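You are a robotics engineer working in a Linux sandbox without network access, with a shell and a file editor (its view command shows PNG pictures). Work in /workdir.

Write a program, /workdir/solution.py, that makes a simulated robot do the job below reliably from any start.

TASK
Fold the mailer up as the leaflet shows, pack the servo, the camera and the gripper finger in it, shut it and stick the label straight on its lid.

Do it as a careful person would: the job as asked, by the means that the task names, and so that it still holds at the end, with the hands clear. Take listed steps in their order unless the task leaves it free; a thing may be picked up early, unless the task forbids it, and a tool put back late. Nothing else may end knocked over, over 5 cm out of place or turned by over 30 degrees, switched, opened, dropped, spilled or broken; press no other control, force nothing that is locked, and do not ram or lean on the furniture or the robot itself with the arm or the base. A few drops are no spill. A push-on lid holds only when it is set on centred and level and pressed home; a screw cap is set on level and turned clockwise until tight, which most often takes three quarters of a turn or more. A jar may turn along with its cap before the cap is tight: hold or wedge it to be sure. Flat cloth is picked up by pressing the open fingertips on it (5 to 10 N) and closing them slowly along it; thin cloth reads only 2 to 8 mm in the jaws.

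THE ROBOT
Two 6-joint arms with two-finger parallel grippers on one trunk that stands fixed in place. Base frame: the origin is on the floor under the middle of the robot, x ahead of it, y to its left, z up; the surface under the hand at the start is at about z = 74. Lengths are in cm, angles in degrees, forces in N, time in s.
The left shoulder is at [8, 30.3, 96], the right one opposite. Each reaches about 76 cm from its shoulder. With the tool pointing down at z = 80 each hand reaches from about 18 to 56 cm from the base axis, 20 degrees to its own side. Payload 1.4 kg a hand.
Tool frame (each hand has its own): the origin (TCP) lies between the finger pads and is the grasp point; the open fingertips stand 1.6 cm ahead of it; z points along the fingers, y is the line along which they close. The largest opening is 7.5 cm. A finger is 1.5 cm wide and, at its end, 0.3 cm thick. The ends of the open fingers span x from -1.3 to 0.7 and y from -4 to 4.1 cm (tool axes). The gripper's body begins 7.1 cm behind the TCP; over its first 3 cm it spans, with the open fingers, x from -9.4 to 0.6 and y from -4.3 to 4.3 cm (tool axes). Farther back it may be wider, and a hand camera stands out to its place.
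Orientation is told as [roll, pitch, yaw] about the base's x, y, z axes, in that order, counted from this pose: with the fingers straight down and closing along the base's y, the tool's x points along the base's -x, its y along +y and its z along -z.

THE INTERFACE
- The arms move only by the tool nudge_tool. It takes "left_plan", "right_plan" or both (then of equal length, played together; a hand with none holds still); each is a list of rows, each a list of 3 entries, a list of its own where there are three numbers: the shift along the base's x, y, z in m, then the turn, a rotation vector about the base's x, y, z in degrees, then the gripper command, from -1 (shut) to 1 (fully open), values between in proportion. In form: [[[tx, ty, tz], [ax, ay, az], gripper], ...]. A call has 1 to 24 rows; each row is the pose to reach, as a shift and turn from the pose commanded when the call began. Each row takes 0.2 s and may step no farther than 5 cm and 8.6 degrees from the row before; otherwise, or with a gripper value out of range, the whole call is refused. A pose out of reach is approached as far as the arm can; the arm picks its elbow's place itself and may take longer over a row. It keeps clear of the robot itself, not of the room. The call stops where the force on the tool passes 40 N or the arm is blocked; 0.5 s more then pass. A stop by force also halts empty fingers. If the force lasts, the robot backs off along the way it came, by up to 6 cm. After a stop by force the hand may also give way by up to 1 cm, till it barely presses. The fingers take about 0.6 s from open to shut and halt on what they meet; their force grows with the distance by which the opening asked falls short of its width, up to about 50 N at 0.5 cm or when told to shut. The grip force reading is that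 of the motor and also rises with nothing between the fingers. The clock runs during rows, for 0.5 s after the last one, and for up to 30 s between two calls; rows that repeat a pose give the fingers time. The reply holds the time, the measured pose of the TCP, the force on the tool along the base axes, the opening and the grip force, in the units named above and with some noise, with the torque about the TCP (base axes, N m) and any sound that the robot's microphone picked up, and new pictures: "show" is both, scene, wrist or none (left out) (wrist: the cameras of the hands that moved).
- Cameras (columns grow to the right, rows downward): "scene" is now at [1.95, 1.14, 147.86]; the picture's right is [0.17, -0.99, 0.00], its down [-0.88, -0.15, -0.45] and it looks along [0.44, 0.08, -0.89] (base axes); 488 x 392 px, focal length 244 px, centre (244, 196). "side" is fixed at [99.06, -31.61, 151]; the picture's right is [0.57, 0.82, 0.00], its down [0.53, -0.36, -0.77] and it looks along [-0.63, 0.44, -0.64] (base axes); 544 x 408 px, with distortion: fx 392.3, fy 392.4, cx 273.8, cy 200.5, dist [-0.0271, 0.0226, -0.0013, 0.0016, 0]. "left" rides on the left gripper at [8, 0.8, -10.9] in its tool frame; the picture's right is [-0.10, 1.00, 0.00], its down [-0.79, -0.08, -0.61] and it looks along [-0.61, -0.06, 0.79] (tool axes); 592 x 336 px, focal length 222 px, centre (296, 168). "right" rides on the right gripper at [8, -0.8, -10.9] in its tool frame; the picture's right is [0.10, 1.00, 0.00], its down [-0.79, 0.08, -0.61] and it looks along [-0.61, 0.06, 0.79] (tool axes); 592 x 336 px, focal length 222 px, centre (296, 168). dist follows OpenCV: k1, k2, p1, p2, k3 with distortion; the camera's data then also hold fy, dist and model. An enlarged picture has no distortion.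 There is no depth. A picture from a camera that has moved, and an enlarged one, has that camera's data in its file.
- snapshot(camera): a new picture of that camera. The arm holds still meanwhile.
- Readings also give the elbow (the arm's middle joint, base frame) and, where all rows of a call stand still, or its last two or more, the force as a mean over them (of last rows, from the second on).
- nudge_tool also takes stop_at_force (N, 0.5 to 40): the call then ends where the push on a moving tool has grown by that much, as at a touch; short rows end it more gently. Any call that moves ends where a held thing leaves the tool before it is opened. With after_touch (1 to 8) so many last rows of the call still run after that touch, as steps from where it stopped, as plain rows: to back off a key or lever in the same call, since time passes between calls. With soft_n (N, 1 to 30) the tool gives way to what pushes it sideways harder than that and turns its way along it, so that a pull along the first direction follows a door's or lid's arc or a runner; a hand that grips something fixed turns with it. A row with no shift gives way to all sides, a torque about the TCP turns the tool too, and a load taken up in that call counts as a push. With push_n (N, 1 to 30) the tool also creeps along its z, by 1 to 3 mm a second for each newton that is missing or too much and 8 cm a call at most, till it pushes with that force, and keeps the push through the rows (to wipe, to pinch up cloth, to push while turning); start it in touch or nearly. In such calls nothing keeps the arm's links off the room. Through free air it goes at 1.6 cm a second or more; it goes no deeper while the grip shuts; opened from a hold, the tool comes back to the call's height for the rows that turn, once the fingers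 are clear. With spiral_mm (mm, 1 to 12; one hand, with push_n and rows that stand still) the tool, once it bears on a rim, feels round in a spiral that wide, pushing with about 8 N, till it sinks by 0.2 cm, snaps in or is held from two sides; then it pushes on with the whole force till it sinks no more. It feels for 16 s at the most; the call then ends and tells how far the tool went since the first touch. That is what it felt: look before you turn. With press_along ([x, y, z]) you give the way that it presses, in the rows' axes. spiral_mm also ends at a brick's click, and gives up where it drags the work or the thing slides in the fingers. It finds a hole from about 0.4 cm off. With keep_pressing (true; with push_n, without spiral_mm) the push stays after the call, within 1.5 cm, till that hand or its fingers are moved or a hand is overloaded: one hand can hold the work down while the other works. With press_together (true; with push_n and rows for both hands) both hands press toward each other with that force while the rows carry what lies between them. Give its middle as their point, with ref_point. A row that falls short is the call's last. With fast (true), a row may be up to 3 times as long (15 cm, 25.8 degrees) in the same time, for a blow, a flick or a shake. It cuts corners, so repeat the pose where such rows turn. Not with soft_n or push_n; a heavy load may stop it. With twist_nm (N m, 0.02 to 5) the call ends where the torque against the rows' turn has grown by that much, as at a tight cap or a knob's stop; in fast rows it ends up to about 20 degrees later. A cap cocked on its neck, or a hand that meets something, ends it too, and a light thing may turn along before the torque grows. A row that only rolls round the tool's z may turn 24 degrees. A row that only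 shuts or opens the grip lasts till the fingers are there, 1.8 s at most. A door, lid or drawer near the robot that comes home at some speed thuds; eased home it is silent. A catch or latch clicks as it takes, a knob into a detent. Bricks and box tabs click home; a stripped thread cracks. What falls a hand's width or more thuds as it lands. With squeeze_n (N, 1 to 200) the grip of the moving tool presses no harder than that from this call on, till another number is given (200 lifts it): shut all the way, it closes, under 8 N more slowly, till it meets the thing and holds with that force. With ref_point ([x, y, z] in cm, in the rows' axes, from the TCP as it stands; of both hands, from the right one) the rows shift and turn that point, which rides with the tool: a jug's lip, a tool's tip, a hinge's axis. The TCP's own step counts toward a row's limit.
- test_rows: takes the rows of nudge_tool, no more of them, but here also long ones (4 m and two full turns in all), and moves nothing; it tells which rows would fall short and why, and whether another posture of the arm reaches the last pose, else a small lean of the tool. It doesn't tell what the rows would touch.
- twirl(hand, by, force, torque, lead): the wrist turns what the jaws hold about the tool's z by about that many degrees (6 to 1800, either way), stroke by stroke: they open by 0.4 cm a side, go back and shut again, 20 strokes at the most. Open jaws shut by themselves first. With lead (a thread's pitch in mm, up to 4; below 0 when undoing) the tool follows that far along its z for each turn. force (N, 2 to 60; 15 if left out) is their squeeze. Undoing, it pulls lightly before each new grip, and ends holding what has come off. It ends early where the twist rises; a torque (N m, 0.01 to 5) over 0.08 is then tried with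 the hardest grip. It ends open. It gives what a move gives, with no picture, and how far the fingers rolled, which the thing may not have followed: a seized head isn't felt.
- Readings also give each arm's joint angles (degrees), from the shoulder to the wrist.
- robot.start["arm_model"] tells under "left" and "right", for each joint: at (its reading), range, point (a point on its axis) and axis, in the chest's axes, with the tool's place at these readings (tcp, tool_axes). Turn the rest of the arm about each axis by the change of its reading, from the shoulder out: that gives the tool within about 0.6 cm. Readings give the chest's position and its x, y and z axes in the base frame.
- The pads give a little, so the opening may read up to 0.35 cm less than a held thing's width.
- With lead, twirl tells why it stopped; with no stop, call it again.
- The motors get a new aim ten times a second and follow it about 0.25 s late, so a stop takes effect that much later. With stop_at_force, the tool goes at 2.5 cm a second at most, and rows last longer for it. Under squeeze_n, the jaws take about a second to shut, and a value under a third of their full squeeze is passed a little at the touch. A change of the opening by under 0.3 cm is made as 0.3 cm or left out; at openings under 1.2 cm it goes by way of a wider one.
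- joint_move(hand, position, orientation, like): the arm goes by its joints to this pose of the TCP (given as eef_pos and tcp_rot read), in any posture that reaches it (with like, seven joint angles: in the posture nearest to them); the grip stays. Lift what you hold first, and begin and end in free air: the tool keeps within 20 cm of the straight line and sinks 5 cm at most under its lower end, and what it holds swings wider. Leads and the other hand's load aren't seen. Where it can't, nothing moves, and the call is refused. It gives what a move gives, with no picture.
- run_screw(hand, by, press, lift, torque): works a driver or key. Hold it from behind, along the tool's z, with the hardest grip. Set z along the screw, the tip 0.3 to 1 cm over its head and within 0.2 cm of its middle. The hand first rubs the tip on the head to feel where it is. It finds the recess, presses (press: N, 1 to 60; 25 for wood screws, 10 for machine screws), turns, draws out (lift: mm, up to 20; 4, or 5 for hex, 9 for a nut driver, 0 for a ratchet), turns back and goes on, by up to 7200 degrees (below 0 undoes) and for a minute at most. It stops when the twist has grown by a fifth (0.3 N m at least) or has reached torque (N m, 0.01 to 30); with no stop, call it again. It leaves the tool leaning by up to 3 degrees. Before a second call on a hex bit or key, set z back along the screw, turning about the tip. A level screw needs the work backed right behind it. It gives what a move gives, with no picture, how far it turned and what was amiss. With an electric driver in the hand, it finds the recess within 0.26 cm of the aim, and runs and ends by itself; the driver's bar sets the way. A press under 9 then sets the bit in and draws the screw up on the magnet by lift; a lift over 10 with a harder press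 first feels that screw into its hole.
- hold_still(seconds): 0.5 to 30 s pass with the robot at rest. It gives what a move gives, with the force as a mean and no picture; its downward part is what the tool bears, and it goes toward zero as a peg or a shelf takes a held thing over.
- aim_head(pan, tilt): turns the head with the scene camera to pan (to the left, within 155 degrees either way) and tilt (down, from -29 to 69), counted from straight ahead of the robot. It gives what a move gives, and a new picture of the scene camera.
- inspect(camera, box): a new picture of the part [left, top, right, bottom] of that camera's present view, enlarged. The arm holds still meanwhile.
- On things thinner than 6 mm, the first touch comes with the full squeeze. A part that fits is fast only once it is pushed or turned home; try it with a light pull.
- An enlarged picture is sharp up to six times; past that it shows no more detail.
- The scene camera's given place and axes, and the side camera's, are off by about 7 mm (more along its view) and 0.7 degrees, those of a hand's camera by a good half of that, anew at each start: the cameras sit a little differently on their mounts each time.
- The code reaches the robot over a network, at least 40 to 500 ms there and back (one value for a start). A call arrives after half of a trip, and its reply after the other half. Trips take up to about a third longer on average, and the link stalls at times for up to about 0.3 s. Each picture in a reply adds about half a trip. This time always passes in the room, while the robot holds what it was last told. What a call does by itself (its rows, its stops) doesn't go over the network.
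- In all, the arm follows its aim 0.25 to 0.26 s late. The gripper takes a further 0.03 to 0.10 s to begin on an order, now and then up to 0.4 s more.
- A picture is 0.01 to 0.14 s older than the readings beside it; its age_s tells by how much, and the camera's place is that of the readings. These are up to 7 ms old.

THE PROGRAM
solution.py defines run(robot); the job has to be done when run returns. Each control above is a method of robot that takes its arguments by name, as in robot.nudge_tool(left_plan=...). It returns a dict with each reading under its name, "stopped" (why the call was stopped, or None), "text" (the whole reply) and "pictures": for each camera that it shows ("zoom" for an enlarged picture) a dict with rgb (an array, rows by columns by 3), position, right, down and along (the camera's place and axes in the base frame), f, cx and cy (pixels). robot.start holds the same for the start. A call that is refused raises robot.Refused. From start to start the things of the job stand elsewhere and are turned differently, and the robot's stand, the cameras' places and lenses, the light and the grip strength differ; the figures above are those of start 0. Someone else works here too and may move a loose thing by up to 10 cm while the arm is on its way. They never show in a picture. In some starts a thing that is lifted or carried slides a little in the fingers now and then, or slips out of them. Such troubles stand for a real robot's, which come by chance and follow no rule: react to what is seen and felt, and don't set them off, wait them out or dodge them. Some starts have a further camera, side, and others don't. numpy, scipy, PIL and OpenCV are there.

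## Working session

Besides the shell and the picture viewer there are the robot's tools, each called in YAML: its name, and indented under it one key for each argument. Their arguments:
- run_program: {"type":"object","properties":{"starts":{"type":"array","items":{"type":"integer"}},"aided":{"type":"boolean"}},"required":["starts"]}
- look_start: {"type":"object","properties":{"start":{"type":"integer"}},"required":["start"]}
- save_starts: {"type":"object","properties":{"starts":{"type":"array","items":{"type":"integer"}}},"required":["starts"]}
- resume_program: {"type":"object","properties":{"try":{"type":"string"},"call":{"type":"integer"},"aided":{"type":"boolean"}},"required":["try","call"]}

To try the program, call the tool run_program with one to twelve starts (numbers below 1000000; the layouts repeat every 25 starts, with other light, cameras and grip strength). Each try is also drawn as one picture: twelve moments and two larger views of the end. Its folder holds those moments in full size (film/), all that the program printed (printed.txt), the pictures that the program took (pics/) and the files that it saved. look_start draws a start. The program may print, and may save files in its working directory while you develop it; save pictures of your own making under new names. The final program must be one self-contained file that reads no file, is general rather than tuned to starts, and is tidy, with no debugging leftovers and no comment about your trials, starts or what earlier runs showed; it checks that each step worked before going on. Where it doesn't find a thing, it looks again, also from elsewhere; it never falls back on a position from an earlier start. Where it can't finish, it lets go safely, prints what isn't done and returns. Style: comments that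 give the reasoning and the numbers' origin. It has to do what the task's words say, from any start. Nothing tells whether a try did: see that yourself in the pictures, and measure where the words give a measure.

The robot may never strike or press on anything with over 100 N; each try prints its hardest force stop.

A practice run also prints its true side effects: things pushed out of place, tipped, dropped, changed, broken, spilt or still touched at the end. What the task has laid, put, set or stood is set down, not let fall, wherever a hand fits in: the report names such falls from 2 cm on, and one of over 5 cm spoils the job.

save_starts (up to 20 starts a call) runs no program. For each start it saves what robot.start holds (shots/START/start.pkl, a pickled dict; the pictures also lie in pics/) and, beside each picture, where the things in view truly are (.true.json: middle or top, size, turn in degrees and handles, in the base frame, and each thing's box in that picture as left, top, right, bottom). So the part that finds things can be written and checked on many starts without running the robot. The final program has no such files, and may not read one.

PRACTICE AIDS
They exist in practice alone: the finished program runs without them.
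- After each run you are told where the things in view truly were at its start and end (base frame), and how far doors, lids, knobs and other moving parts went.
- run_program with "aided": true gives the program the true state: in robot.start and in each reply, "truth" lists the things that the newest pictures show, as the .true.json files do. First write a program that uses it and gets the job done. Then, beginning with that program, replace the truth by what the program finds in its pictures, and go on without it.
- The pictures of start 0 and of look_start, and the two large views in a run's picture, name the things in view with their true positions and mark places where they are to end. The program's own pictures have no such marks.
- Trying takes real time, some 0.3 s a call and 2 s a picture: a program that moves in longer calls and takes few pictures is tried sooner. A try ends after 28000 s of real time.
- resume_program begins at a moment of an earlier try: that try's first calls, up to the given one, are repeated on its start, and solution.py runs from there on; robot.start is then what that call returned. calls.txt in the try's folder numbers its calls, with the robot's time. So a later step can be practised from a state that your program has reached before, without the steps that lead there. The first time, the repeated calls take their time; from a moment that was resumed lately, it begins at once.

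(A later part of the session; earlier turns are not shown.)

```bash
cd /workdir; sed -n '/=== 9,1/,/=== 10,2/p' runs/112_start198/log.txt | cut -c1-210 | head -90
```

```text
=== 9,1 folding the right side
171   l[-9.7,1.8,3.6] e[-0.1,-0.7,-0.6] F[-1,0,11] g0.22  
172   r[24.3,-1.3,10.1] e[0,0.2,0] F[0,2,0] g5.01  
173 LOOK [ 38.4   7.8 -89.4] err [ 0.2 -0.3  0.6] n 226  {'Ro': -1}
174   r[18.9,-1.7,2.6] e[0.1,-0.2,-0.2] F[1,0,1] g5.01  
175   r[18.7,-1.6,3.2] e[-0.1,-0.1,0] F[0,1,-1] g0.22  Ri=51 Rt=5 Ro=5 
176   r[10.8,-1.5,10.5] e[-0.3,0,-0.2] F[3,-1,-2] g0.22  Ri=19 Rt=-1 Ro=80 
177   r[9.7,-1.5,10.6] e[-0.6,0,0] F[4,-1,0] g0.22  Ro=86 
178   r[14.7,-1.3,9.2] e[-0.4,0.2,-0.3] F[-2,2,-2] g0.22  Ri=29 Ro=55 
179   r[14.9,-1.4,9.5] e[-0.3,0.1,0] F[-1,1,0] g3.02  Ro=48 
180   r[15.5,-1.5,14.4] e[-0.1,0,-0.1] F[0,-1,-2] g3.02  Ri=32 
--- roll_inner_wall right
181   r[20.8,2.8,7.6] e[0.1,0,0] F[0,1,2] g2.52  Ro=42 
182   r[12.5,3.4,8.7] e[-0.8,0.6,1.2] F[2,0,0] g6.19  Ri=43 Rt=3 Ro=78 
183   r[11.0,3.0,8.2] e[-0.6,0.2,0.6] F[1,0,1] g6.50  Ri=52 Ro=83 
184   r[8.4,2.8,7.9] e[-0.8,0,0.6] F[1,-2,2] g6.10  Ri=64 Rt=8 
185   r[7.9,3.1,7.1] e[-0.1,0.3,0.5] F[4,0,4] g6.10  Ri=68 Ro=90 Rw=-3 
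186   r[7.7,3.2,6.1] e[0.1,0.4,0.5] F[4,-1,3] g5.63  Ri=84 Rt=11 
187   r[7.7,3.2,5.1] e[0,0.4,0.4] F[3,0,3] g4.93  Ri=104 
188   r[8.0,3.2,4.4] e[-0.1,0.4,0.6] F[2,0,3] g3.95  Ri=121 
189   r[8.4,3.2,3.9] e[-0.2,0.4,0.7] F[4,-2,8] g2.69  Rfe=90 Ri=135 Rt=15 
190   r[8.8,3.2,3.7] e[-0.3,0.4,0.9] F[4,-1,7] g1.85  Ri=129 Rt=35 
--- seat_inner_wall right
194   r[9.3,-3.6,7.8] e[-0.2,-0.4,0.5] F[3,-4,17] g1.74  Ri=119 Rt=50 
195   r[9.6,-3.6,7.6] e[0.1,-0.4,0.3] F[1,-2,23] g0.84  Ri=113 Rt=67 
196   r[9.5,-3.5,7.7] e[0,-0.3,0.4] F[2,-3,11] g0.84  
197   r[10,-3.9,7.0] e[0.5,-0.7,-0.2] F[4,-4,30] g0.87  
198   r[9.6,-3.6,7.6] e[0.1,-0.4,0.3] F[-1,-1,24] g0.87  
199   r[9.5,-3.5,7.7] e[0,-0.3,0.4] F[2,-2,12] g0.87  
200   r[10.1,-3.8,7.0] e[0.6,-0.6,-0.2] F[1,-3,29] g0.87  
201   r[9.6,-3.6,7.5] e[0.1,-0.4,0.2] F[3,-2,24] g0.87  Ri=107 Rt=73 
202   r[9.5,-3.5,7.7] e[0,-0.3,0.4] F[1,-2,12] g0.87  
203   r[10,-3.8,7.0] e[0.5,-0.6,-0.2] F[2,-4,29] g0.87  
204   r[9.6,-3.6,7.5] e[0.1,-0.4,0.2] F[2,-1,23] g0.87  Ri=101 Rt=79 
205   r[9.5,-3.4,7.6] e[0,-0.2,0.3] F[1,-1,8] g0.87  
206   r[10,-3.8,6.9] e[0.5,-0.6,-0.3] F[1,-3,29] g0.87  
207   r[9.7,-3.6,7.4] e[0.2,-0.4,0.1] F[3,-2,20] g0.87  heard: click, click
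208   r[9.5,-3.4,7.6] e[0,-0.2,0.3] F[3,-4,10] g0.87  
209   r[10,-3.7,6.9] e[0.5,-0.5,-0.3] F[2,-4,27] g0.87  
210   r[9.7,-3.5,7.4] e[0.2,-0.3,0.1] F[0,-2,21] g0.87  Ri=97 Rt=84 
211   r[9.9,-3.8,6.9] e[0.4,-0.6,-0.3] F[0,-2,26] g1.29  
212   r[8.9,-3.2,7.7] e[-0.6,0,0.2] F[1,1,0] g2.49  
=== 9,2 folding the right side
213   r[9.4,-1.0,4.6] e[-0.1,0,0.1] F[2,-2,0] g2.49  
214   r[9.5,-1.0,4.5] e[0,0,0] F[1,-1,1] g0.87  
215   l[-10,2.0,3.9] e[-0.4,-0.5,-0.2] F[-3,0,1] g0.22 r[9.6,-1.2,4.5] e[0.1,-0.2,0] F[1,-2,13] g0.87  
216   l[-10,2.0,3.9] e[-0.4,-0.5,-0.2] F[-1,-1,1] g2.52  
217   l[-19.9,-3.0,13.8] e[0.1,0,-0.2] F[0,-2,-1] g3.50  F=88 
=== 10,0 folding the left side
=== 10,1 folding the left side
218   r[9.6,-1.2,4.5] e[0.1,-0.2,0] F[0,-1,12] g0.87  
219   l[-24.5,-1.5,9.8] e[-0.1,0,-0.2] F[0,0,1] g5.01  
220 LOOK [ 38.4   8.  -89.3] err [ 0.2 -0.2 -0.3] n 129  {'Lo': -1}
221   l[-18.8,-1.7,2.6] e[0.1,-0.2,-0.1] F[-1,0,1] g5.01  
222   l[-18.6,-1.8,3.1] e[0.2,-0.3,-0.1] F[-1,1,-1] g0.22  Lo=4 Lt=6 Li=52 
223   l[-10.8,-1.7,10.3] e[0.2,-0.2,-0.4] F[-2,1,-2] g0.22  MAI(38.1,8.4,0.4,-88,t1) Lo=80 Lt=-2 Li=19 
224   l[-9.7,-1.5,10.5] e[0.6,0,-0.2] F[-3,0,-2] g0.22  Lo=88 
225   l[-14.6,-1.6,9.3] e[0.5,-0.1,-0.2] F[4,5,-3] g0.22  Lo=56 Li=28 
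226   l[-14.7,-1.6,9.3] e[0.4,-0.1,-0.2] F[1,2,-1] g3.02  Lo=49 Li=31 
227   l[-15.4,-1.7,14.5] e[0.1,-0.2,-0.1] F[0,0,-1] g3.02  
--- roll_inner_wall left
228   l[-21.0,2.9,7.5] e[-0.2,0.1,-0.1] F[0,0,1] g2.52  Lo=42 
229   l[-12.7,3.0,8.2] e[0.6,0.2,0.7] F[0,1,-1] g6.19  Lo=82 Lt=2 Li=40 
230   l[-11.0,2.7,8.1] e[0.6,-0.1,0.6] F[-1,0,0] g6.50  Lo=89 Li=44 
231   l[-8.5,2.6,7.6] e[0.7,-0.2,0.3] F[0,0,0] g6.10  Lt=8 Li=63 
232   l[-7.9,2.8,6.9] e[0,0,0.3] F[-3,1,2] g6.13  MAI(38.3,8.3,0.1,-90) Li=72 
233   l[-7.8,3.1,6.0] e[-0.2,0.3,0.4] F[-2,1,1] g5.63  Lt=12 Li=88 
234   l[-7.8,3.1,5.1] e[-0.1,0.3,0.4] F[-4,0,2] g4.98  Li=105 
235   l[-8.0,3.2,4.1] e[0,0.4,0.3] F[-2,0,4] g4.00  Lt=10 Li=125 
236   l[-8.4,2.8,3.1] e[0.2,0,-0.1] F[-3,-1,2] g2.97  Lt=19 Li=134 
240   l[-9.0,2.9,2.9] e[0.1,0.1,0.1] F[-4,-2,6] g1.79  Lt=40 Li=128 
--- seat_inner_wall left
244   l[-9.4,-3.6,7.7] e[0.1,-0.4,0.4] F[0,-8,19] g1.54  Lfe=90 Lt=72 Li=101 
245   l[-9.5,-3.4,7.5] e[0,-0.2,0.2] F[-4,-7,23] g1.12  Lt=69 Li=108 
246   l[-9.5,-3.1,7.8] e[0,0.1,0.5] F[-3,-6,14] g1.01  
247   l[-9.6,-3.6,7.1] e[-0.1,-0.4,-0.1] F[-2,-5,28] g0.87  
248   l[-9.5,-3.3,7.5] e[0,-0.1,0.2] F[0,-3,16] g0.92  Lt=80 Li=100 heard: click, click
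249   l[-9.5,-3.0,7.8] e[0,0.2,0.5] F[-1,-3,10] g0.92  
250   l[-9.6,-3.6,7.0] e[-0.1,-0.4,-0.2] F[-1,-3,25] g0.95  
251   l[-9.4,-3.0,7.4] e[0.1,0.2,0.1] F[-1,-1,13] g0.95  Lt=91 Li=89 
252   l[-9.5,-3.5,6.9] e[0,-0.3,-0.3] F[-1,-1,26] g1.26  
253   l[-9.1,-2.8,7.8] e[0.4,0.4,0.3] F[1,0,0] g2.55  
=== 10,2 folding the left side
```

```bash
cd /workdir; cat /tmp/seat.py; python3 /tmp/seat.py 109 | cut -c1-260
```

```text
import re,sys,glob,numpy as np
for d in sorted(sum((glob.glob('/workdir/runs/'+a+'_*') for a in sys.argv[1:]),[])):
    L=open(d+'/log.txt').read().split('\n'); st={}; on=None; out=[]
    for l in L:
        for k,a in re.findall(r' ([RL][oti]|B|F|[RL][fb]e)=(-?\d+)',l): st[k]=int(a)
        m=re.findall(r'MAI\(([^)]*)\)',l)
        if m: st['M']=m[0]
        if l.startswith('--- seat'): on=l.split()[-1][0]; S=on.upper(); seq=[]; continue
        if on:
            m=re.search(on+r'\[([^]]*)\] e\[([^]]*)\] F\[([^]]*)\] g([0-9.]+)',l)
            if not m or l.startswith('==='): 
                print(d[-3:],on,len(seq),'M',st['M'],'B',st.get('B'),'|',' '.join(seq[:26])); on=None; continue
            e=m.group(2).split(',')
            seq.append(f"{st.get('F')},{st.get(S+'o')},{st.get(S+'t')}/{st.get(S+'i')}:{float(m.group(4)):.1f}"+('!' if 'click' in l else '')+(f"[{m.group(2)}|{m.group(3)}]" if 'click' in l and not any('!' in s for s in seq) else ''))
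175 r 14 M 37.8,10.1,0.1,-88 B 90 | 76,90,40/115:2.2 76,90,40/115:2.6 76,90,46/113:2.4 76,90,54/113:1.7 76,90,58/115:1.3 76,90,64/115:0.9 76,90,64/115:0.9 76,90,69/111:0.9 76,90,80/100:0.9![-0.1,0.1,0.1|3,-2,19] 76,90,80/100:0.9 76,90,89/92:1.0 76,90,89/92:1.0
175 l 7 M 38.5,9.9,0.4,-90,t2 B 90 | 88,90,47/123:1.6 88,90,74/106:0.9 88,90,74/106:0.9 88,90,91/90:1.0![-0.2,-0.8,-0.5|-1,-4,28] 88,90,91/90:1.0 88,90,91/90:1.2 88,90,91/90:2.5
177 r 30 M 40.7,2.3,0.1,-88 B 90 | 75,90,41/119:2.2 75,90,41/113:2.7 75,90,44/113:2.6 75,90,49/113:2.0 75,90,54/113:1.7 75,90,59/120:1.0 75,90,59/120:0.9 75,90,59/120:0.9 75,90,64/115:0.9 75,90,64/115:0.9 75,90,64/115:0.9 75,90,69/111:0.9 75,90,69/111:0.9 75,9
177 r 23 M 41.4,2.5,0.1,-85 B 90 | 75,89,45/119:2.1 75,89,45/110:2.9 75,89,48/110:2.6 75,89,54/110:1.9 75,89,58/114:1.5 75,89,62/117:0.9 75,89,62/117:0.9 75,89,62/117:1.0 75,89,68/112:1.0 75,89,68/112:1.0 75,89,68/112:1.0 75,89,68/112:1.0 75,89,68/112:0.9 75,8
177 l 7 M 41.0,2.2,0.1,-89 B 90 | 88,90,43/126:1.6 88,90,90/90:0.9![-0.1,-0.2,0|-1,-2,16] 88,90,90/90:0.9 88,90,90/90:0.9 88,90,90/90:1.0 88,90,90/90:1.3 88,90,90/90:2.5
180 r 19 M 39.4,7.8,0.2,-91 B 90 | 74,90,32/117:2.7 74,90,35/112:3.0 74,90,38/112:2.9 74,90,42/112:2.6 74,90,46/112:2.4 74,90,51/115:1.8 74,90,55/118:1.3 74,90,61/118:0.9 74,90,61/118:0.9 74,90,64/118:0.9 74,90,70/110:0.9 74,90,70/110:0.9 74,90,70/110:0.9 74,9
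180 l 10 M 39.9,7.8,0.1,-91 B 90 | 88,88,59/112:1.6 88,88,69/110:1.0 88,88,69/110:1.0 88,88,74/107:0.9 88,88,80/100:0.9![-0.2,-0.2,0.2|-2,-3,21] 88,88,80/100:0.9 88,88,80/100:0.9 88,88,91/89:1.0 88,88,91/89:1.2 88,88,91/89:2.5
183 r 17 M 39.2,-3.5,0.1,-87 B 90 | 75,90,38/118:2.2 75,90,38/112:2.7 75,90,42/112:2.7 75,90,47/112:2.2 75,90,51/112:1.9 75,90,58/121:1.0 75,90,58/121:0.9 75,90,63/117:1.0 75,90,68/112:1.0 75,90,68/112:1.0 75,90,68/112:1.0 75,90,80/100:1.0 75,90,80/100:1.0 75,
183 l 10 M 39.0,-3.4,0.1,-89 B 90 | 88,90,74/99:1.8 88,90,70/104:1.3 88,90,70/111:0.9 88,90,70/111:0.9 88,90,80/100:0.9![-0.1,-0.4,0.2|-2,-6,18] 88,90,80/100:0.9 88,90,80/100:0.9 88,90,80/100:0.9 88,90,90/91:1.3 88,90,90/91:2.5
186 r 20 M 38.7,-3.9,0.2,-91 B 90 | 75,90,34/118:2.4 75,90,37/113:2.7 75,90,41/113:2.8 75,90,44/113:2.4 75,90,47/113:2.2 75,90,52/122:1.3 75,90,56/122:1.0 75,90,59/120:1.0 75,90,63/117:1.0 75,90,63/117:1.0 75,90,63/117:1.0 75,90,69/111:1.0 75,90,69/111:0.9 75,
186 l 25 M 38.4,-3.7,0.1,-94 B 90 | 88,90,47/122:1.7 88,90,60/119:0.8 88,90,60/119:0.8 88,90,60/119:0.8 88,90,60/119:0.8 88,90,60/119:0.8 88,90,60/119:0.8 88,90,64/116:0.8 88,90,64/116:0.8 88,90,64/116:0.8 88,90,67/113:0.8 88,90,67/113:0.8 88,90,67/113:0.9 88,
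190 r 17 M 39.4,-1.1,0.1,-89 B 88 | 75,90,44/119:2.0 75,90,44/112:2.6 75,90,44/112:2.5 75,90,53/112:1.9 75,90,58/112:1.4 75,90,63/116:1.0 75,90,63/116:0.9 75,90,66/114:1.0 75,90,73/107:1.0 75,90,73/107:1.0 75,90,77/103:1.0 75,90,86/94:1.0![-0.2,0.5,0.2|1,-1,15
190 l 7 M 39.7,-1.0,0.1,-91 B 88 | 88,90,42/126:1.7 88,90,88/92:0.9![-0.2,-0.3,0.2|-2,-4,19] 88,90,88/92:0.9 88,90,88/92:1.0 88,90,91/89:0.9 88,90,91/89:1.2 88,90,91/89:2.4
191 r 17 M 40.2,-0.7,0.1,-89 B 90 | 75,90,37/118:2.5 75,90,40/113:2.7 75,90,40/113:2.7 75,90,48/113:2.1 75,90,53/113:1.8 75,90,58/121:1.0 75,90,58/121:0.9 75,90,63/117:1.0 75,90,68/112:0.9 75,90,68/112:0.9 75,90,71/109:1.0 75,90,80/100:1.0![-0.2,0.5,0.2|1,2,12
191 l 10 M 40.3,-0.8,0.1,-91 B 90 | 88,89,42/127:1.7 88,89,66/114:0.9 88,89,66/114:0.9 88,89,66/114:0.9 88,89,83/98:0.9![0,-0.4,-0.1|0,0,16] 88,89,83/98:0.9 88,89,83/98:0.9 88,89,91/89:0.9 88,89,91/89:1.2 88,89,91/89:2.5
192 r 30 M 38.9,-3.8,0.1,-92 B 90 | 75,90,36/118:2.3 75,90,39/113:2.6 75,90,42/113:2.7 75,90,45/113:2.3 75,90,50/113:2.0 75,90,54/122:1.1 75,90,57/122:1.0 75,90,60/120:0.9 75,90,63/116:0.9 75,90,63/116:0.9 75,90,63/116:0.9 75,90,68/112:1.0 75,90,68/112:0.9 75,
192 r 30 M 39.7,-3.4,0.1,-88 B 90 | 75,89,44/118:2.1 75,89,44/111:2.9 75,89,44/111:2.8 75,89,50/111:2.2 75,89,54/111:1.9 75,89,58/120:1.0 75,89,58/120:0.9 75,89,62/120:1.0 75,89,67/113:1.0 75,89,67/113:1.0 75,89,67/113:1.0 75,89,67/113:1.0 75,89,67/113:0.9 75,
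192 r 30 M 40.1,-3.2,0.2,-87 B 90 | 75,88,45/116:2.2 75,88,45/110:2.8 75,88,49/110:2.5 75,88,55/110:1.8 75,88,58/114:1.5 75,88,63/117:1.0 75,88,63/117:1.0 75,88,63/117:1.0 75,88,68/112:1.0 75,88,68/112:1.0 75,88,68/112:1.0 75,88,68/112:1.0 75,88,68/112:1.0 75,
192 r 17 M 41.8,-2.6,0.3,-79,t1 B 92 | 75,90,47/117:2.0 75,90,47/111:2.5 75,90,50/111:2.2 75,90,56/114:1.6 75,90,63/114:1.1 75,90,67/114:1.0 75,90,67/114:0.9 75,90,67/114:0.9 75,90,71/109:0.9 75,90,71/109:0.9 75,90,71/109:1.0 75,90,81/99:1.0![-0.1,0.3,0.1|0,2,
192 l 7 M 41.0,-2.9,0.2,-84 B 92 | 88,90,36/130:1.8 88,90,90/90:0.9![-0.2,-0.8,0.1|-1,-5,21] 88,90,90/90:0.9 88,90,90/90:0.9 88,90,90/90:0.9 88,90,90/90:1.2 88,90,90/90:2.5
193 r 17 M 39.3,-2.0,0.1,-89 B 89 | 76,89,42/116:2.2 76,89,45/113:2.4 76,89,49/113:2.2 76,89,58/113:1.5 76,89,66/113:1.2 76,89,72/108:0.9 76,89,72/108:0.9 76,89,72/108:0.9 76,89,77/104:0.9 76,89,77/104:0.9 76,89,77/104:0.9 76,89,81/99:0.9![0,0.3,0.3|1,1,18] 76
193 l 10 M 39.3,-2.1,0.1,-91 B 89 | 88,90,39/129:1.8 88,90,72/108:0.9 88,90,72/108:0.9 88,90,72/108:0.9 88,90,82/98:0.9![-0.1,-0.7,0.2|-2,-5,21] 88,90,82/98:0.9 88,90,82/98:0.9 88,90,90/91:0.9 88,90,90/91:1.2 88,90,90/91:2.5
194 r 20 M 39.5,5.3,0.1,-90 B 90 | 75,90,38/118:2.3 75,90,38/113:2.8 75,90,42/113:2.7 75,90,47/113:2.2 75,90,51/113:1.9 75,90,56/122:1.0 75,90,59/122:0.9 75,90,59/119:0.9 75,90,64/115:0.9 75,90,64/115:0.9 75,90,64/115:0.9 75,90,71/109:0.9 75,90,71/109:0.9 75,9
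194 l 7 M 39.8,4.8,0.1,-92 B 90 | 88,90,41/127:1.7 88,90,84/96:0.9![0,-0.4,0.1|-1,-9,22] 88,90,84/96:0.9 88,90,84/96:0.9 88,90,91/90:0.9 88,90,91/90:1.2 88,90,91/90:2.5
197 r 29 M 38.7,9.6,0.1,-88 B 90 | 75,90,37/118:2.5 75,90,37/112:2.9 75,90,41/112:2.8 75,90,45/112:2.4 75,90,50/112:2.1 75,90,55/117:1.4 75,90,63/112:1.3 75,90,66/112:0.9 75,90,66/112:0.9 75,90,66/112:0.9 75,90,66/112:0.9 75,90,66/112:0.9 75,90,66/112:0.9 75,9
197 r 17 M 39.2,9.8,0.1,-86 B 90 | 75,89,43/117:2.3 75,89,43/111:2.9 75,89,47/111:2.6 75,89,54/111:2.0 75,89,60/113:1.4 75,89,65/113:0.9 75,89,65/113:0.9 75,89,65/113:1.0 75,89,70/110:1.0 75,89,70/110:0.9 75,89,70/110:1.0 75,89,76/104:1.0 75,89,76/104:0.9 75,8
197 l 7 M 39.5,9.8,0.1,-88 B 90 | 88,90,63/108:1.7 88,90,72/108:0.9 88,90,72/108:0.9 88,90,80/100:1.0![-0.4,-0.6,-0.2|0,-5,29] 88,90,92/89:1.0 88,90,92/89:1.3 88,90,92/89:2.5
198 r 30 M 38.9,8.5,0.1,-87 B 91 | 75,90,42/116:2.1 75,90,42/113:2.5 75,90,47/113:2.3 75,90,55/113:1.6 75,90,61/116:1.1 75,90,67/113:0.9 75,90,67/113:0.9 75,90,67/113:1.0 75,90,70/110:1.0 75,90,70/110:0.9 75,90,70/110:1.0 75,90,70/110:1.0 75,90,70/110:0.9 75,9
198 r 21 M 39.4,8.7,0.1,-85 B 91 | 75,90,47/116:2.0 75,90,47/110:2.6 75,90,52/110:2.2 75,90,62/114:1.2 75,90,62/117:0.9 75,90,67/113:0.9 75,90,70/110:0.9 75,90,70/110:0.9 75,90,70/110:1.0 75,90,70/110:1.0 75,90,70/110:0.9 75,90,70/110:1.0 75,90,73/107:1.0 75,9
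198 l 7 M 39.8,8.3,0.1,-87 B 91 | 88,88,49/121:1.7 88,88,91/89:0.9![0,-0.4,0.1|-1,-6,17] 88,88,91/89:0.9 88,88,91/89:0.9 88,88,91/89:0.9 88,88,91/89:1.3 88,88,91/89:2.5
```

```bash
cd /workdir; grep -n -A22 "^SPARES" src/p2.py; cat /tmp/rel.py; python3 /tmp/rel.py 109 2>&1 | cut -c1-250; cat src/dry.py
```

```text
363:SPARES = {
364-    'servo': dict(outline=[box(-1.95, 1.95, -2.1, 1.2), box(-2.7, 2.7, 0.2, 0.5), box(0.7, 1.3, 1.2, 2)],
365-                  colours=('dark', 'yellow'), mark=('yellow', [box(-1.5, 1.5, -2, 0.3)]),
366-                  grips=((-0.9, -0.45), (-0.8, -0.45)), width=3.3),
367-    'camera': dict(outline=[box(-3.25, 3.25, -1.55, 1.55)],
368-                   colours=('silver',), mark=('dark', [disc(-2.05, 0, 0.7), disc(2.05, 0, 0.7)]),
369-                   grips=((-1.3, 0), (1.3, 0)), width=3.1),
370-    'gripper finger': dict(outline=[[(-4, -1.2), (4, -1.4), (4, -0.7), (-1.7, 1.45), (-4, 1.45)]],
371-                           colours=('orange',), mark=('orange', [box(-3.9, -1.7, -1.1, 1.35)]),
372-                           grips=((-2.85, 0.1), (-2.35, 0.1)), width=2.65)}
373-SURE, LIKELY = 2.9, 2.2                # scores of spot_spare; a spare in plain sight gets 3.4
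374-LABEL_LEVEL = TABLE + 7.5
375-LABEL = box(-3, 3, -4, 4)             # its free end, at -y, overhangs the feeder
376-FEEDER = box(-6, 6, -1.7, 10.2)       # in the label's frame
377-
378-
379-def spot_spare(view, name, low, high):
380-    """A spare's frame and its score, from 0 to about 4: a coarse search, then a fine one."""
381-    spare = SPARES[name]
382-    yaws = range(0, 360, 12)
383-    for cell in (0.3, 0.1):
384-        chart = Chart(low, high, cell, TABLE + SPARE_HEIGHT)
385-        colour = view.from_above(chart)
import re,sys,glob,numpy as np
for d in sorted(glob.glob('/workdir/runs/1[0][0-9]_*')+glob.glob('/workdir/runs/09[0-9]_*')+glob.glob('/workdir/runs/08[0-9]_*')):
    try: L=open(d+'/log.txt').read().split('\n')
    except: continue
    st={}; out=[]; 
    for l in L:
        for k,a in re.findall(r'(MAI|SER|CAM|GRI)\(([^)]*)\)',l): st[k]=[float(x) for x in a.split(',')[:4]]
        if l.startswith('=== 15,0') or l.startswith('=== 17,1'):
            if len(st)<4: continue
            m=st['MAI']; c,s=np.cos(np.radians(m[3])),np.sin(np.radians(m[3]))
            o=''
            for k in ('SER','CAM','GRI'):
                dx,dy=st[k][0]-m[0],st[k][1]-m[1]; o+=f' {k}({dx*c+dy*s:5.1f},{-dx*s+dy*c:5.1f},{(st[k][3]-m[3]+180)%360-180:4.0f})'
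            out.append(l[4:8]+o+f' M{m[3]:.0f}')
    if out:
        print(d[-13:], 'NOTSHUT' if any('not shut' in l for l in L) else '')
        for o in out[:2]: print('    ',o)
ns/080_start0 NOTSHUT
     15,0 SER( -5.2, -0.7,  88) CAM(  0.3, -1.6, -90) GRI(  4.3, -2.0, -96) M-90
     17,1 SER( -5.2,  0.1,  86) CAM(  0.6, -1.3, -92) GRI(  4.8, -1.6, -98) M-84
ns/080_start4 NOTSHUT
     15,0 SER( -4.3, -2.2, -88) CAM(  0.5, -2.2,  91) GRI(  4.4, -1.7, -93) M-94
/081_start101 
     15,0 SER( -4.4, -2.1, -92) CAM(  0.7, -0.5,  88) GRI(  5.4,  0.5,  88) M-89
     17,1 SER( -4.5, -1.7, -92) CAM(  0.7, -0.4,  88) GRI(  5.7,  0.3,  87) M-80
/081_start103 
     15,0 SER( -4.4, -1.1, -92) CAM(  0.6, -0.4,  88) GRI(  4.9,  0.2,  90) M-91
     17,1 SER( -4.3, -0.8, -93) CAM(  0.6, -0.5,  88) GRI(  5.0,  0.3,  90) M-84
/081_start106 
     15,0 SER( -5.0, -0.5,  91) CAM(  0.5, -0.1,  89) GRI(  5.3,  1.0,  89) M-90
     17,1 SER( -5.1, -0.4,  90) CAM(  0.6,  0.0,  89) GRI(  5.2,  0.9,  90) M-83
/081_start112 
     15,0 SER( -4.5, -1.7, -90) CAM(  0.6, -0.5,  90) GRI(  4.8, -1.2, -92) M-91
     17,1 SER( -4.6, -1.5, -90) CAM(  0.4, -0.4,  89) GRI(  4.7, -1.2, -92) M-84
/081_start120 
     15,0 SER( -4.2, -2.2, -90) CAM(  0.2, -0.2, -91) GRI(  4.5, -1.8, -92) M-87
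     17,1 SER( -4.3, -1.9, -90) CAM(  0.2, -0.2, -90) GRI(  4.6, -1.8, -92) M-80
/081_start121 
     15,0 SER( -4.5, -0.0, -89) CAM(  0.6, -0.5,  89) GRI(  5.3,  0.1,  89) M-80
     15,0 SER( -4.5,  0.3, -89) CAM(  0.6, -0.1,  89) GRI(  5.3,  0.2,  88) M-81
/082_start129 
     15,0 SER( -4.3, -1.0, -91) CAM(  0.3, -0.1,  89) GRI(  4.6, -0.9, -90) M-90
     17,1 SER( -4.3, -1.4, -90) CAM(  0.4, -0.5,  91) GRI(  4.7, -0.8, -89) M-83
/082_start132 
     15,0 SER( -4.3, -2.0, -90) CAM(  0.4, -1.0,  90) GRI(  4.8, -1.0, -91) M-92
     17,1 SER( -4.7, -2.0, -89) CAM(  0.1, -1.0,  91) GRI(  4.9, -1.0, -91) M-86
/082_start135 
     15,0 SER( -5.0, -0.7,  91) CAM(  0.6, -0.4, -92) GRI(  5.0, -0.5,  88) M-87
/082_start139 
     15,0 SER( -4.3, -1.6, -90) CAM(  0.8, -0.2,  89) GRI(  5.3,  0.2,  89) M-94
/082_start146 
     15,0 SER( -4.4, -1.5, -89) CAM(  0.6, -0.2,  90) GRI(  5.1,  0.4,  91) M-91
     17,1 SER( -4.3, -1.4, -90) CAM(  0.8, -0.6,  88) GRI(  5.3,  0.4,  90) M-85
/088_start152 
     15,0 SER( -4.7,  0.1,  90) CAM(  0.3, -0.9,  89) GRI(  5.2,  0.0,  88) M-89
     17,1 SER( -4.8, -0.2,  90) CAM(  0.6, -1.2,  89) GRI(  5.2, -0.3,  88) M-81
/088_start155 
     15,0 SER( -4.7, -1.2,  87) CAM(  0.6, -0.4,  90) GRI(  5.3,  0.2,  89) M-88
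     17,1 SER( -4.6, -1.0,  86) CAM(  0.7, -0.4,  88) GRI(  5.5,  0.1,  89) M-80
/088_start160 
     15,0 SER( -4.7, -0.7,  92) CAM(  0.5, -0.4, -90) GRI(  5.1,  0.1,  92) M-89
     17,1 SER( -5.0, -0.8,  90) CAM(  0.5, -0.7, -93) GRI(  4.9,  0.1,  91) M-80
/088_start163 
     15,0 SER( -4.9, -0.4,  90) CAM(  0.7, -0.1,  87) GRI(  5.2,  0.6,  90) M-89
     17,1 SER( -4.9, -0.4,  89) CAM(  0.8, -0.1,  86) GRI(  5.6,  0.5,  89) M-81
/088_start164 
     15,0 SER( -4.2, -1.5, -87) CAM(  0.7, -0.1,  91) GRI(  5.0,  1.2,  90) M-90
     17,1 SER( -4.2, -1.8, -88) CAM(  0.5,  0.0,  90) GRI(  5.0,  1.3,  90) M-81
/088_start171 
     15,0 SER( -4.5, -1.4, -89) CAM(  0.2, -0.3,  90) GRI(  4.8,  0.5,  88) M-90
     17,1 SER( -4.5, -1.4, -92) CAM(  0.3, -0.6,  89) GRI(  5.1,  0.3,  87) M-82
/109_start175 NOTSHUT
     15,0 SER( -4.9, -1.2,  89) CAM(  0.6, -0.5, -90) GRI(  4.9, -1.9, -91) M-90
     17,1 SER( -5.3, -1.0,  90) CAM(  0.2, -0.2, -89) GRI(  4.7, -1.8, -91) M-83
/109_start177 
     15,0 SER( -4.6, -1.4,  86) CAM(  0.6, -0.5,  90) GRI(  5.2, -0.1,  92) M-90
     17,1 SER( -4.6, -1.5,  86) CAM(  0.5, -0.7,  90) GRI(  5.2, -0.3,  92) M-85
/109_start180 
     15,0 SER( -4.8, -0.9,  89) CAM(  0.3, -1.0,  88) GRI(  5.2,  0.7,  90) M-88
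     17,1 SER( -4.9, -1.0,  89) CAM(  0.6, -0.9,  87) GRI(  5.4,  0.8,  89) M-82
/109_start183 
     15,0 SER( -4.4, -1.3, -92) CAM(  0.6,  0.1,  91) GRI(  5.0,  0.2,  89) M-92
/109_start186 
     15,0 SER( -4.3, -1.3, -90) CAM(  0.5, -0.5,  89) GRI(  5.1, -0.0,  88) M-91
     17,1 SER( -4.1, -1.2, -90) CAM(  0.7, -0.4,  89) GRI(  5.4,  0.2,  89) M-84
/109_start190 
     15,0 SER( -4.9, -0.5,  89) CAM(  0.7, -0.4, -91) GRI(  5.4,  0.2,  90) M-90
     17,1 SER( -4.8, -0.6,  87) CAM(  0.8, -0.7, -93) GRI(  5.5,  0.2,  87) M-78
/109_start191 
     15,0 SER( -4.8, -1.3,  90) CAM(  0.5, -0.3, -90) GRI(  5.5, -0.0,  90) M-90
     17,1 SER( -5.0, -1.4,  89) CAM(  0.5, -0.5, -90) GRI(  5.5, -0.5,  87) M-80
/109_start192 
     15,0 SER( -4.8, -1.2, -93) CAM(  0.4, -0.3, -92) GRI(  5.1,  0.8,  88) M-91
     17,1 SER( -4.4, -1.4, -91) CAM(  0.8, -0.5, -91) GRI(  5.4,  0.7,  87) M-85
/109_start193 
     15,0 SER( -5.2, -1.3,  86) CAM(  0.5, -0.4, -92) GRI(  5.1, -0.2,  88) M-90
     17,1 SER( -5.2, -1.0,  87) CAM(  0.7, -0.3, -92) GRI(  5.3,  0.2,  90) M-82
/109_start194 NOTSHUT
     15,0 SER( -4.3, -1.8, -90) CAM(  0.5, -0.7, -90) GRI(  5.0, -1.6, -90) M-89
     17,1 SER( -4.4, -1.9, -89) CAM(  0.5, -0.8, -89) GRI(  4.9, -1.7, -88) M-81
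/109_start197 
     15,0 SER( -4.4, -1.0, -90) CAM(  0.3, -0.1,  87) GRI(  4.9,  0.4,  90) M-89
     17,1 SER( -4.4, -0.9, -90) CAM(  0.7, -0.3,  88) GRI(  5.1,  0.3,  90) M-80
/109_start198 
     15,0 SER( -4.6, -0.9, -91) CAM(  0.6, -0.6,  89) GRI(  5.1, -0.5,  90) M-88
     17,1 SER( -4.5, -1.2, -90) CAM(  0.6, -0.9,  88) GRI(  5.2, -0.6,  90) M-82
# kinematic dry run of the whole job with vision replaced by the truth: dry.py layouts [-v] [-u until]
import sys,os,pickle,time,traceback
sys.path.insert(0,'/workdir/src'); sys.path.insert(0,'/workdir/dev')
import fake
from lay import truth
from scipy.spatial import cKDTree
exec(''.join(open(f'/workdir/src/p{i}.py').read() for i in range(7)))
EDGES=[19.5,20,30,20,21,21,20.5,22,21.5,18,19,18,19.5,19,27,20.5,31.5,20,19.5,19,25,21,25.5,18.5,24.5]
verbose='-v' in sys.argv; until=int(sys.argv[sys.argv.index('-u')+1]) if '-u' in sys.argv else 99
class Dry(Job):
    def calibrate(s,*a):
        if a: return s.park()
        T=s.T; s.M=flat(*T['mailer']['centre'][:2],T['mailer']['yaw']); s.park()
    def survey(s):
        T=s.T; s.edge=EDGES[s.n]; s.spares={k:flat(*T[k]['centre'][:2],T[k]['yaw']) for k in SPARES}; s.label=flat(*T['label']['centre'][:2],T['label']['yaw'],81.5)
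        s.fixtures[:,:31]=PLATE
        v=View(s.arms.robot.start['pictures']['scene']); c=v.from_above(ROOM); P=ROOM.points()
        # leaflet: white cells at the back left, extended to the left
        w=cv2.morphologyEx((c['silver']&(c['white'])&(P[...,0]>50)&(P[...,1]>5)).astype(np.uint8),cv2.MORPH_OPEN,np.ones((3,3)))
        x,y=LEAF[s.n]; s.fixtures*=0; s.raise_fixtures((P[...,0]>x)&(P[...,1]>y)|(P[...,1]>YMAX[s.n]))
    def look(s,loose=None):
        for k in loose or (): s.folds.setdefault(k,0)
        return False
    def find_spare(s,*a): pass
    def find_label(s): pass
    def snap(s,c): pass
    def zoom(s,*a): pass
    def check_grip(s,*a): pass
    def check_packed(s): pass
    def look_at_lid(s):
        s.go(right=s.arms.by_joints('right', s.at([21, -4, 19], lean('right', 14, 12, 90), 7.5), WRIST_DOWN)); return s.folds['lid']>60
    def check_follows(s,*a,**k): pass
    def set_aside(s,name,k):
        was=place(s.spares[name]); Job.set_aside(s,name,k); print('   aside',name,was,'->',place(s.spares[name]))
    def stroke(s,route):
        was=place(s.M); Job.stroke(s,route); print('   stroke',was,'->',place(s.M))
    def take(s,name,way,**k):
        s.cur=name; print('   take',name,way); return Job.take(s,name,way)
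    def against(s,*a,**k):
        Job.against(s,*a,**k)
        if s.folds.get('front')==0: s.folds['front']=15
    def bears(s,h): return True
    def seat_inner_wall(s,h):
        s.click=True; Job.seat_inner_wall(s,h)
LEAF={0:(58,10),1:(60,12),2:(73,13),3:(59,14),4:(62,9),5:(64,21),6:(60,2),7:(62,14),8:(63,2),9:(55,11),10:(57,18),11:(55,0),12:(60,11),13:(58,6),14:(69,11),15:(61,8),16:(73,10),17:(58,0),18:(59,11),19:(58,9),20:(66,14),21:(61,7),22:(67,18),23:(57,21),24:(66,13)}
YMAX=[62,58,55,63,56,70,50,60,49,59,67,48,60,52,59,54,57,48,58,57,63,54,66,70,61]
spot_spare=lambda v,name,lo,hi:(3.5,J.spares[name])
fit_label=lambda v,f,r:(f,1)
spot_held_label=lambda v,f:(f,1)
CLOUD=[]
for o in OUTLINES:
    g=np.stack(np.meshgrid(np.arange(o[:,0].min(),o[:,0].max()+.01,.4),np.arange(o[:,1].min(),o[:,1].max()+.01,.4)),-1).reshape(-1,2)
    CLOUD.append(raised(np.array([p for p in g if cv2.pointPolygonTest(o.astype(np.float32),tuple(map(float,p)),True)>-0.02]),.14))
def watch(h,parts,T,gap):
    out=[]
    if J.label is None: return out
    H=J.heights(0,(),mailer=False)
    for k,p in parts.items():
        u=ROOM.at(H,p); d=(p[:,2]-TABLE-u)[(u>0)&(u!=PLATE)]
        if len(d) and d.min()<0.3 and k not in('upper',): out.append((f'{h[0]} {k}-fixture',d.min()))
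        if k not in('fa','fb') and p[:,2].min()<TABLE+1 and k!='upper': out.append((f'{h[0]} {k}-table',p[:,2].min()-TABLE))
    if verbose:
        pts=np.vstack([apply(F,c) for F,c in zip(folded(J.M,J.folds),CLOUD)]); ids=np.concatenate([[i]*len(c) for i,c in enumerate(CLOUD)]); tree=cKDTree(pts)
        for k,p in parts.items():
            if k in('fa','fb'): p=p[np.linalg.norm(p-apply(T,[0,0,1.6]),axis=1)>3+gap/2]
            d,i=tree.query(p,distance_upper_bound=0.5)
            if d.min()<0.5: out.append((f'{h[0]} {k}-{list(PANELS)[ids[i[d.argmin()]]]}',d.min()))
    return out
for n in eval(sys.argv[1]):
    R=fake.Fake(n); R.watch=watch; R.check='-q' not in sys.argv; J=Dry(R); J.T=truth(n); J.n=n; print('#### layout',n)
    if '-r' in sys.argv: R.rec=[]
    call=J.arms.call
    def c(name,**k):
        r=call(name,**k); J.arms.heard+='click'
        if getattr(J,'cur',None) and r['left_finger_gap']<0.1: J.arms.reply=dict(r,left_finger_gap=3)
        return r
    J.arms.call=c
    try:
        for i,(what,step) in enumerate(J.steps()):
            if i>=until: break
            R.what=what
            if verbose or R.check: print('  =',what,R.n,round(R.r['t']))
            for m in step: m()
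        print('   ok',R.n,round(R.r['t']),'work',place(J.work))
    except Failed as e: print('   FAILED',what,e,[f.name for f in traceback.extract_tb(e.__traceback__)][1:-3],traceback.extract_tb(e.__traceback__)[-5].line if len(traceback.extract_tb(e.__traceback__))>4 else '')
    if '-r' in sys.argv: pickle.dump(R.rec,open('/tmp/rec.pkl','wb'))
```

```bash
cd /workdir; for r in 109_start175 109_start194; do sed -n '/=== 13,0/,/=== 14,0/p' runs/$r/log.txt | cut -c1-190 | tail -22; done
```

```text
=== 13,0 packing the gripper finger call 296 t 614 22:08:29
297   l[-34.9,-20.2,26.0] e[0.2,-0.1,0] F[1,1,0] g00 r[41.1,-18.2,25.8] e[0.2,0.2,-0.2] F[0,-1,-1] g00  
298 LOOK [ 44.3   2.5 -91.2] err [-0.1 -0.  -0.2] n 219  
299 SPOT gripper finger 3.62 [  41.2   46.6 -156. ] err [-0.2 -0.1 -0. ]
300   l[-45.1,-2.0,7.4] e[-0.1,-0.1,-0.1] F[1,1,1] g5.84  
301 SPOT gripper finger 2.98 [  42.   47. -156.] err [ 0.6  0.3 -0. ]
302   l[-45.5,-1.4,3.1] e[-0.1,-0.3,-0.1] F[0,0,1] g5.84  
303 SPOT gripper finger 3.33 [  42.3   47.2 -156. ] err [ 0.9  0.5 -0. ]
304   l[-45.6,-0.6,0.6] e[0,0.2,0.2] F[1,-3,3] g5.84  
305   l[-45.7,-0.6,0.6] e[-0.1,0.3,0.2] F[1,0,2] g2.52  
306   l[-45.5,-0.8,3.9] e[0.1,0,-0.1] F[-1,1,-1] g2.52  GRI(41.2,46.6,4.2,-156,t1) 
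307   l[-16.8,0.1,4.3] e[0.2,-0.1,0.1] F[0,0,0] g2.52  GRI(41.4,19.4,4.9,179) 
308 LOOK [ 44.3   2.5 -91.2] err [-0.1 -0.  -0.2] n 216  
309   l[4.1,1.2,11.7] e[0,-0.2,-0.1] F[-3,-3,0] g2.52  GRI(41.9,-1.7,12.0,178,t1) 
310 LOOK [ 44.3   2.5 -91.1] err [-0.1 -0.  -0.1] n 152  
311   l[5.1,1.7,3.6] e[-0.1,-0.3,-0.1] F[-1,0,1] g2.52  GRI(42.5,-2.4,3.9,179,t1) 
312   l[5.1,1.9,2.1] e[-0.1,-0.3,-0.2] F[0,0,0] g2.52  GRI(42.6,-2.5,2.3,179,t1) 
313   l[4.9,1.9,0.9] e[-0.3,-0.3,0.1] F[0,-3,6] g2.52  GRI(42.6,-2.3,1.3,178,t2) 
314   l[5.0,2.4,1.1] e[-0.2,0.2,0.4] F[-2,-2,0] g3.64  SER(43.4,7.2,1.2,-1) CAM(44.1,1.7,1.2,180) GRI(42.7,-2.6,1.2,179) 
315   l[5.0,2.3,3.7] e[-0.2,0.1,0] F[1,0,-1] g3.64  
316   l[-15.1,-1.8,12.8] e[-0.1,0,0.1] F[0,0,0] g3.64  
=== 14,0 checking what is packed call 316 t 649 22:09:39
=== 13,0 packing the gripper finger call 315 t 580 22:06:54
316   l[-35.4,-20.2,26.0] e[0,-0.1,0] F[1,0,-2] g00 r[40.5,-19.3,25.7] e[0,0,-0.3] F[0,-1,-1] g00  
317 LOOK [ 44.8   2.3 -90.8] err [-0.5  0.2  0.2] n 168  
318 SPOT gripper finger 3.67 [  52.2   25.9 -178. ] err [-0.8  0.1  1. ]
319   l[-23.7,9.1,7.3] e[0,-0.3,-0.2] F[-1,2,0] g5.82  
320 SPOT gripper finger 3.07 [ 52.7  26.1 180. ] err [-0.3  0.3 -1. ]
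321   l[-23.9,9.7,3.1] e[0.1,-0.2,-0.2] F[0,1,2] g5.82  
322 SPOT gripper finger 3.41 [ 53.1  26.4 180. ] err [ 0.1  0.6 -1. ]
323   l[-24.3,10.3,0.6] e[0,-0.1,0.2] F[0,-2,1] g5.82  
324   l[-24.3,10.5,0.7] e[-0.1,0.2,0.3] F[1,-2,1] g2.55  
325   l[-24.2,10.1,3.8] e[0,-0.2,-0.2] F[0,1,0] g2.55  GRI(52.5,26.1,4.0,-178) 
326   l[-16.9,0.1,4.0] e[0.1,-0.1,-0.3] F[-1,-1,1] g2.55  GRI(42.5,19.0,4.4,180) 
327 LOOK [ 44.8   2.3 -90.8] err [-0.5  0.2  0.2] n 163  
328   l[4.2,1.3,11.7] e[0,-0.1,0] F[-2,-1,-1] g2.55  GRI(42.9,-2.1,12.1,179,t1) 
329 LOOK [ 44.8   2.3 -90.5] err [-0.5  0.2  0.5] n 131  
330   l[5.1,1.6,3.4] e[-0.1,-0.4,-0.3] F[0,0,0] g2.55  GRI(43.4,-2.9,3.7,180,t1) 
331   l[5.2,1.9,2.2] e[0,-0.3,0] F[0,0,0] g2.55  SER(43.4,6.3,1.2,-180) GRI(43.6,-3.2,2.5,180,t1) 
332   l[4.9,1.9,0.9] e[-0.3,-0.3,0.1] F[-3,-2,5] g2.55  GRI(43.6,-2.9,1.3,179,t1) 
333   l[5.2,2.5,1.2] e[0,0.3,0.5] F[-1,-1,1] g3.64  MAI(45.2,1.4,0.1,-89) SER(43.3,5.7,1.2,-179) CAM(44.5,0.9,1.2,-179) GRI(43.7,-3.6,1.2,-179) 
334   l[5.0,2.1,3.5] e[-0.2,-0.1,-0.3] F[1,1,-1] g3.64  
335   l[-15.2,-1.9,12.7] e[-0.2,-0.1,0] F[2,2,0] g3.64  
=== 14,0 checking what is packed call 335 t 610 22:07:53
```

```bash
cd /workdir; for d in runs/109_*; do sed -n '/=== 14,0/,/=== 15,0/p' $d/log.txt | grep -E "SPOT|LOOK" | cut -c1-100 | awk '{printf "%s | ", $0} END {print ""}' | sed 's/SPOT //g; s/  */ /g' | cut -c1-330; done
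```

```text
318 LOOK [ 44.3 2. -90.1] err [-0.1 0. -0.1] n 218 | 319 servo 3.34 [43.5 7.3 -4. ] err [ 0.1 0.1 -3. ] | 319 camera 3.35 [44.1 1.7 2. ] err [ 0. 0. -178.] | 319 gripper finger 3.29 [ 42.9 -2.7 178. ] err [ 0.2 -0.1 -1. ] | 
417 LOOK [ 44.3 1.3 -89.8] err [-0.6 0.1 0.2] n 143 | 418 servo 3.29 [43.1 6.1 -6. ] err [-0.4 0.3 -2. ] | 418 camera 3.30 [43.8 0.7 2. ] err [-0.6 0.1 2. ] | 418 gripper finger 3.37 [44.9 -3.9 2. ] err [0.1 0.2 0. ] | 
330 LOOK [ 44.3 1.5 -88.8] err [-0.5 -0.2 -0.8] n 134 | 331 servo 3.47 [43.4 6.5 -4. ] err [-0.3 -0. -5. ] | 331 camera 3.32 [43.3 0.9 0. ] err [-0.4 -0.2 0. ] | 331 gripper finger 3.53 [45.2 -3.6 2. ] err [-0.5 -0.1 0. ] | 
347 LOOK [ 44.2 -0.5 -91.6] err [-0.2 -0.1 -0.6] n 169 | 348 servo 3.48 [ 43.3 3.9 174. ] err [ 0. -0.1 -2. ] | 348 camera 3.45 [44.4 -1.1 -2. ] err [-0.2 -0.1 -1. ] | 348 gripper finger 3.49 [44.7 -5.5 0. ] err [ 0.2 -0.1 2. ] | 
463 LOOK [ 43.7 -1. -90.5] err [-0. 0.2 0.5] n 133 | 464 servo 3.51 [ 42.8 3.1 178. ] err [ 0.2 0.1 -1. ] | 464 camera 3.50 [43.5 -1.7 -2. ] err [0.1 0.1 0. ] | 464 gripper finger 3.44 [44.2 -6.3 0. ] err [0.4 0.1 2. ] | 
370 LOOK [ 44.9 -0.9 -89.2] err [-0.2 0. -0.2] n 196 | 371 servo 3.46 [44.7 4. -0. ] err [ 0.1 0.1 -0. ] | 371 camera 3.43 [44.8 -1.7 -2. ] err [ 0. 0. 179.] | 371 gripper finger 3.48 [45.7 -6.2 0. ] err [0.2 0. 1. ] | 
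328 LOOK [ 44.5 -1.2 -88.4] err [-0.5 -0.1 0.6] n 221 | 329 servo 3.33 [43.3 3.8 0. ] err [-0.3 0. -1. ] | 329 camera 3.32 [44.2 -1.8 0. ] err [ -0.5 -0.2 179. ] | 329 gripper finger 3.25 [45.3 -6.4 0. ] err [ 0.2 -0.1 1. ] | 
555 LOOK [ 43.8 -1.1 -90.9] err [-0.1 0. 0.1] n 129 | 556 servo 3.25 [ 42.7 3.3 178. ] err [ 0.1 -0.1 1. ] | 556 camera 3.47 [43.5 -1.8 -2. ] err [ -0. 0. -180.] | 556 gripper finger 3.41 [44.6 -6.4 -2. ] err [0.1 0. 2. ] | 
340 LOOK [ 44.4 -0.9 -90.5] err [-0.2 0.1 -0.5] n 198 | 341 servo 3.46 [43.6 4.2 -6. ] err [ 0.1 0.2 -2. ] | 341 camera 3.44 [44.3 -1.6 0. ] err [ -0.2 0.1 -179. ] | 341 gripper finger 3.36 [45. -6.2 0. ] err [0.4 0.1 1. ] | 
337 LOOK [ 44.8 1.6 -89.1] err [-0.4 0.2 -0.1] n 163 moved | 338 servo 3.30 [ 42.9 5.8 -178. ] err [-0.4 0.1 1. ] | 338 camera 3.43 [44.1 1.1 2. ] err [ -0.4 0.2 -179. ] | 338 gripper finger 3.33 [ 43.4 -3.2 180. ] err [-0.3 0.2 -2. ] | 
425 LOOK [ 44.5 2.1 -89.2] err [ 0.1 -0. -0.2] n 167 | 426 servo 3.44 [ 43.6 6.4 -178. ] err [ 0.3 -0.1 1. ] | 426 camera 3.36 [44.2 1.5 0. ] err [ 0.1 -0. 1. ] | 426 gripper finger 3.45 [45.3 -3. 2. ] err [ 0.4 -0. 1. ] | 
389 LOOK [ 44.7 1.6 -88.3] err [ 0.2 -0.3 -0.3] n 154 | 390 servo 3.33 [ 43.6 5.9 178. ] err [ 0.4 -0.3 -4. ] | 390 camera 3.42 [44.2 1.1 2. ] err [ 0.3 -0.2 1. ] | 390 gripper finger 3.04 [45.4 -3.5 2. ] err [ 1.2 -0.3 0. ] | 
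```

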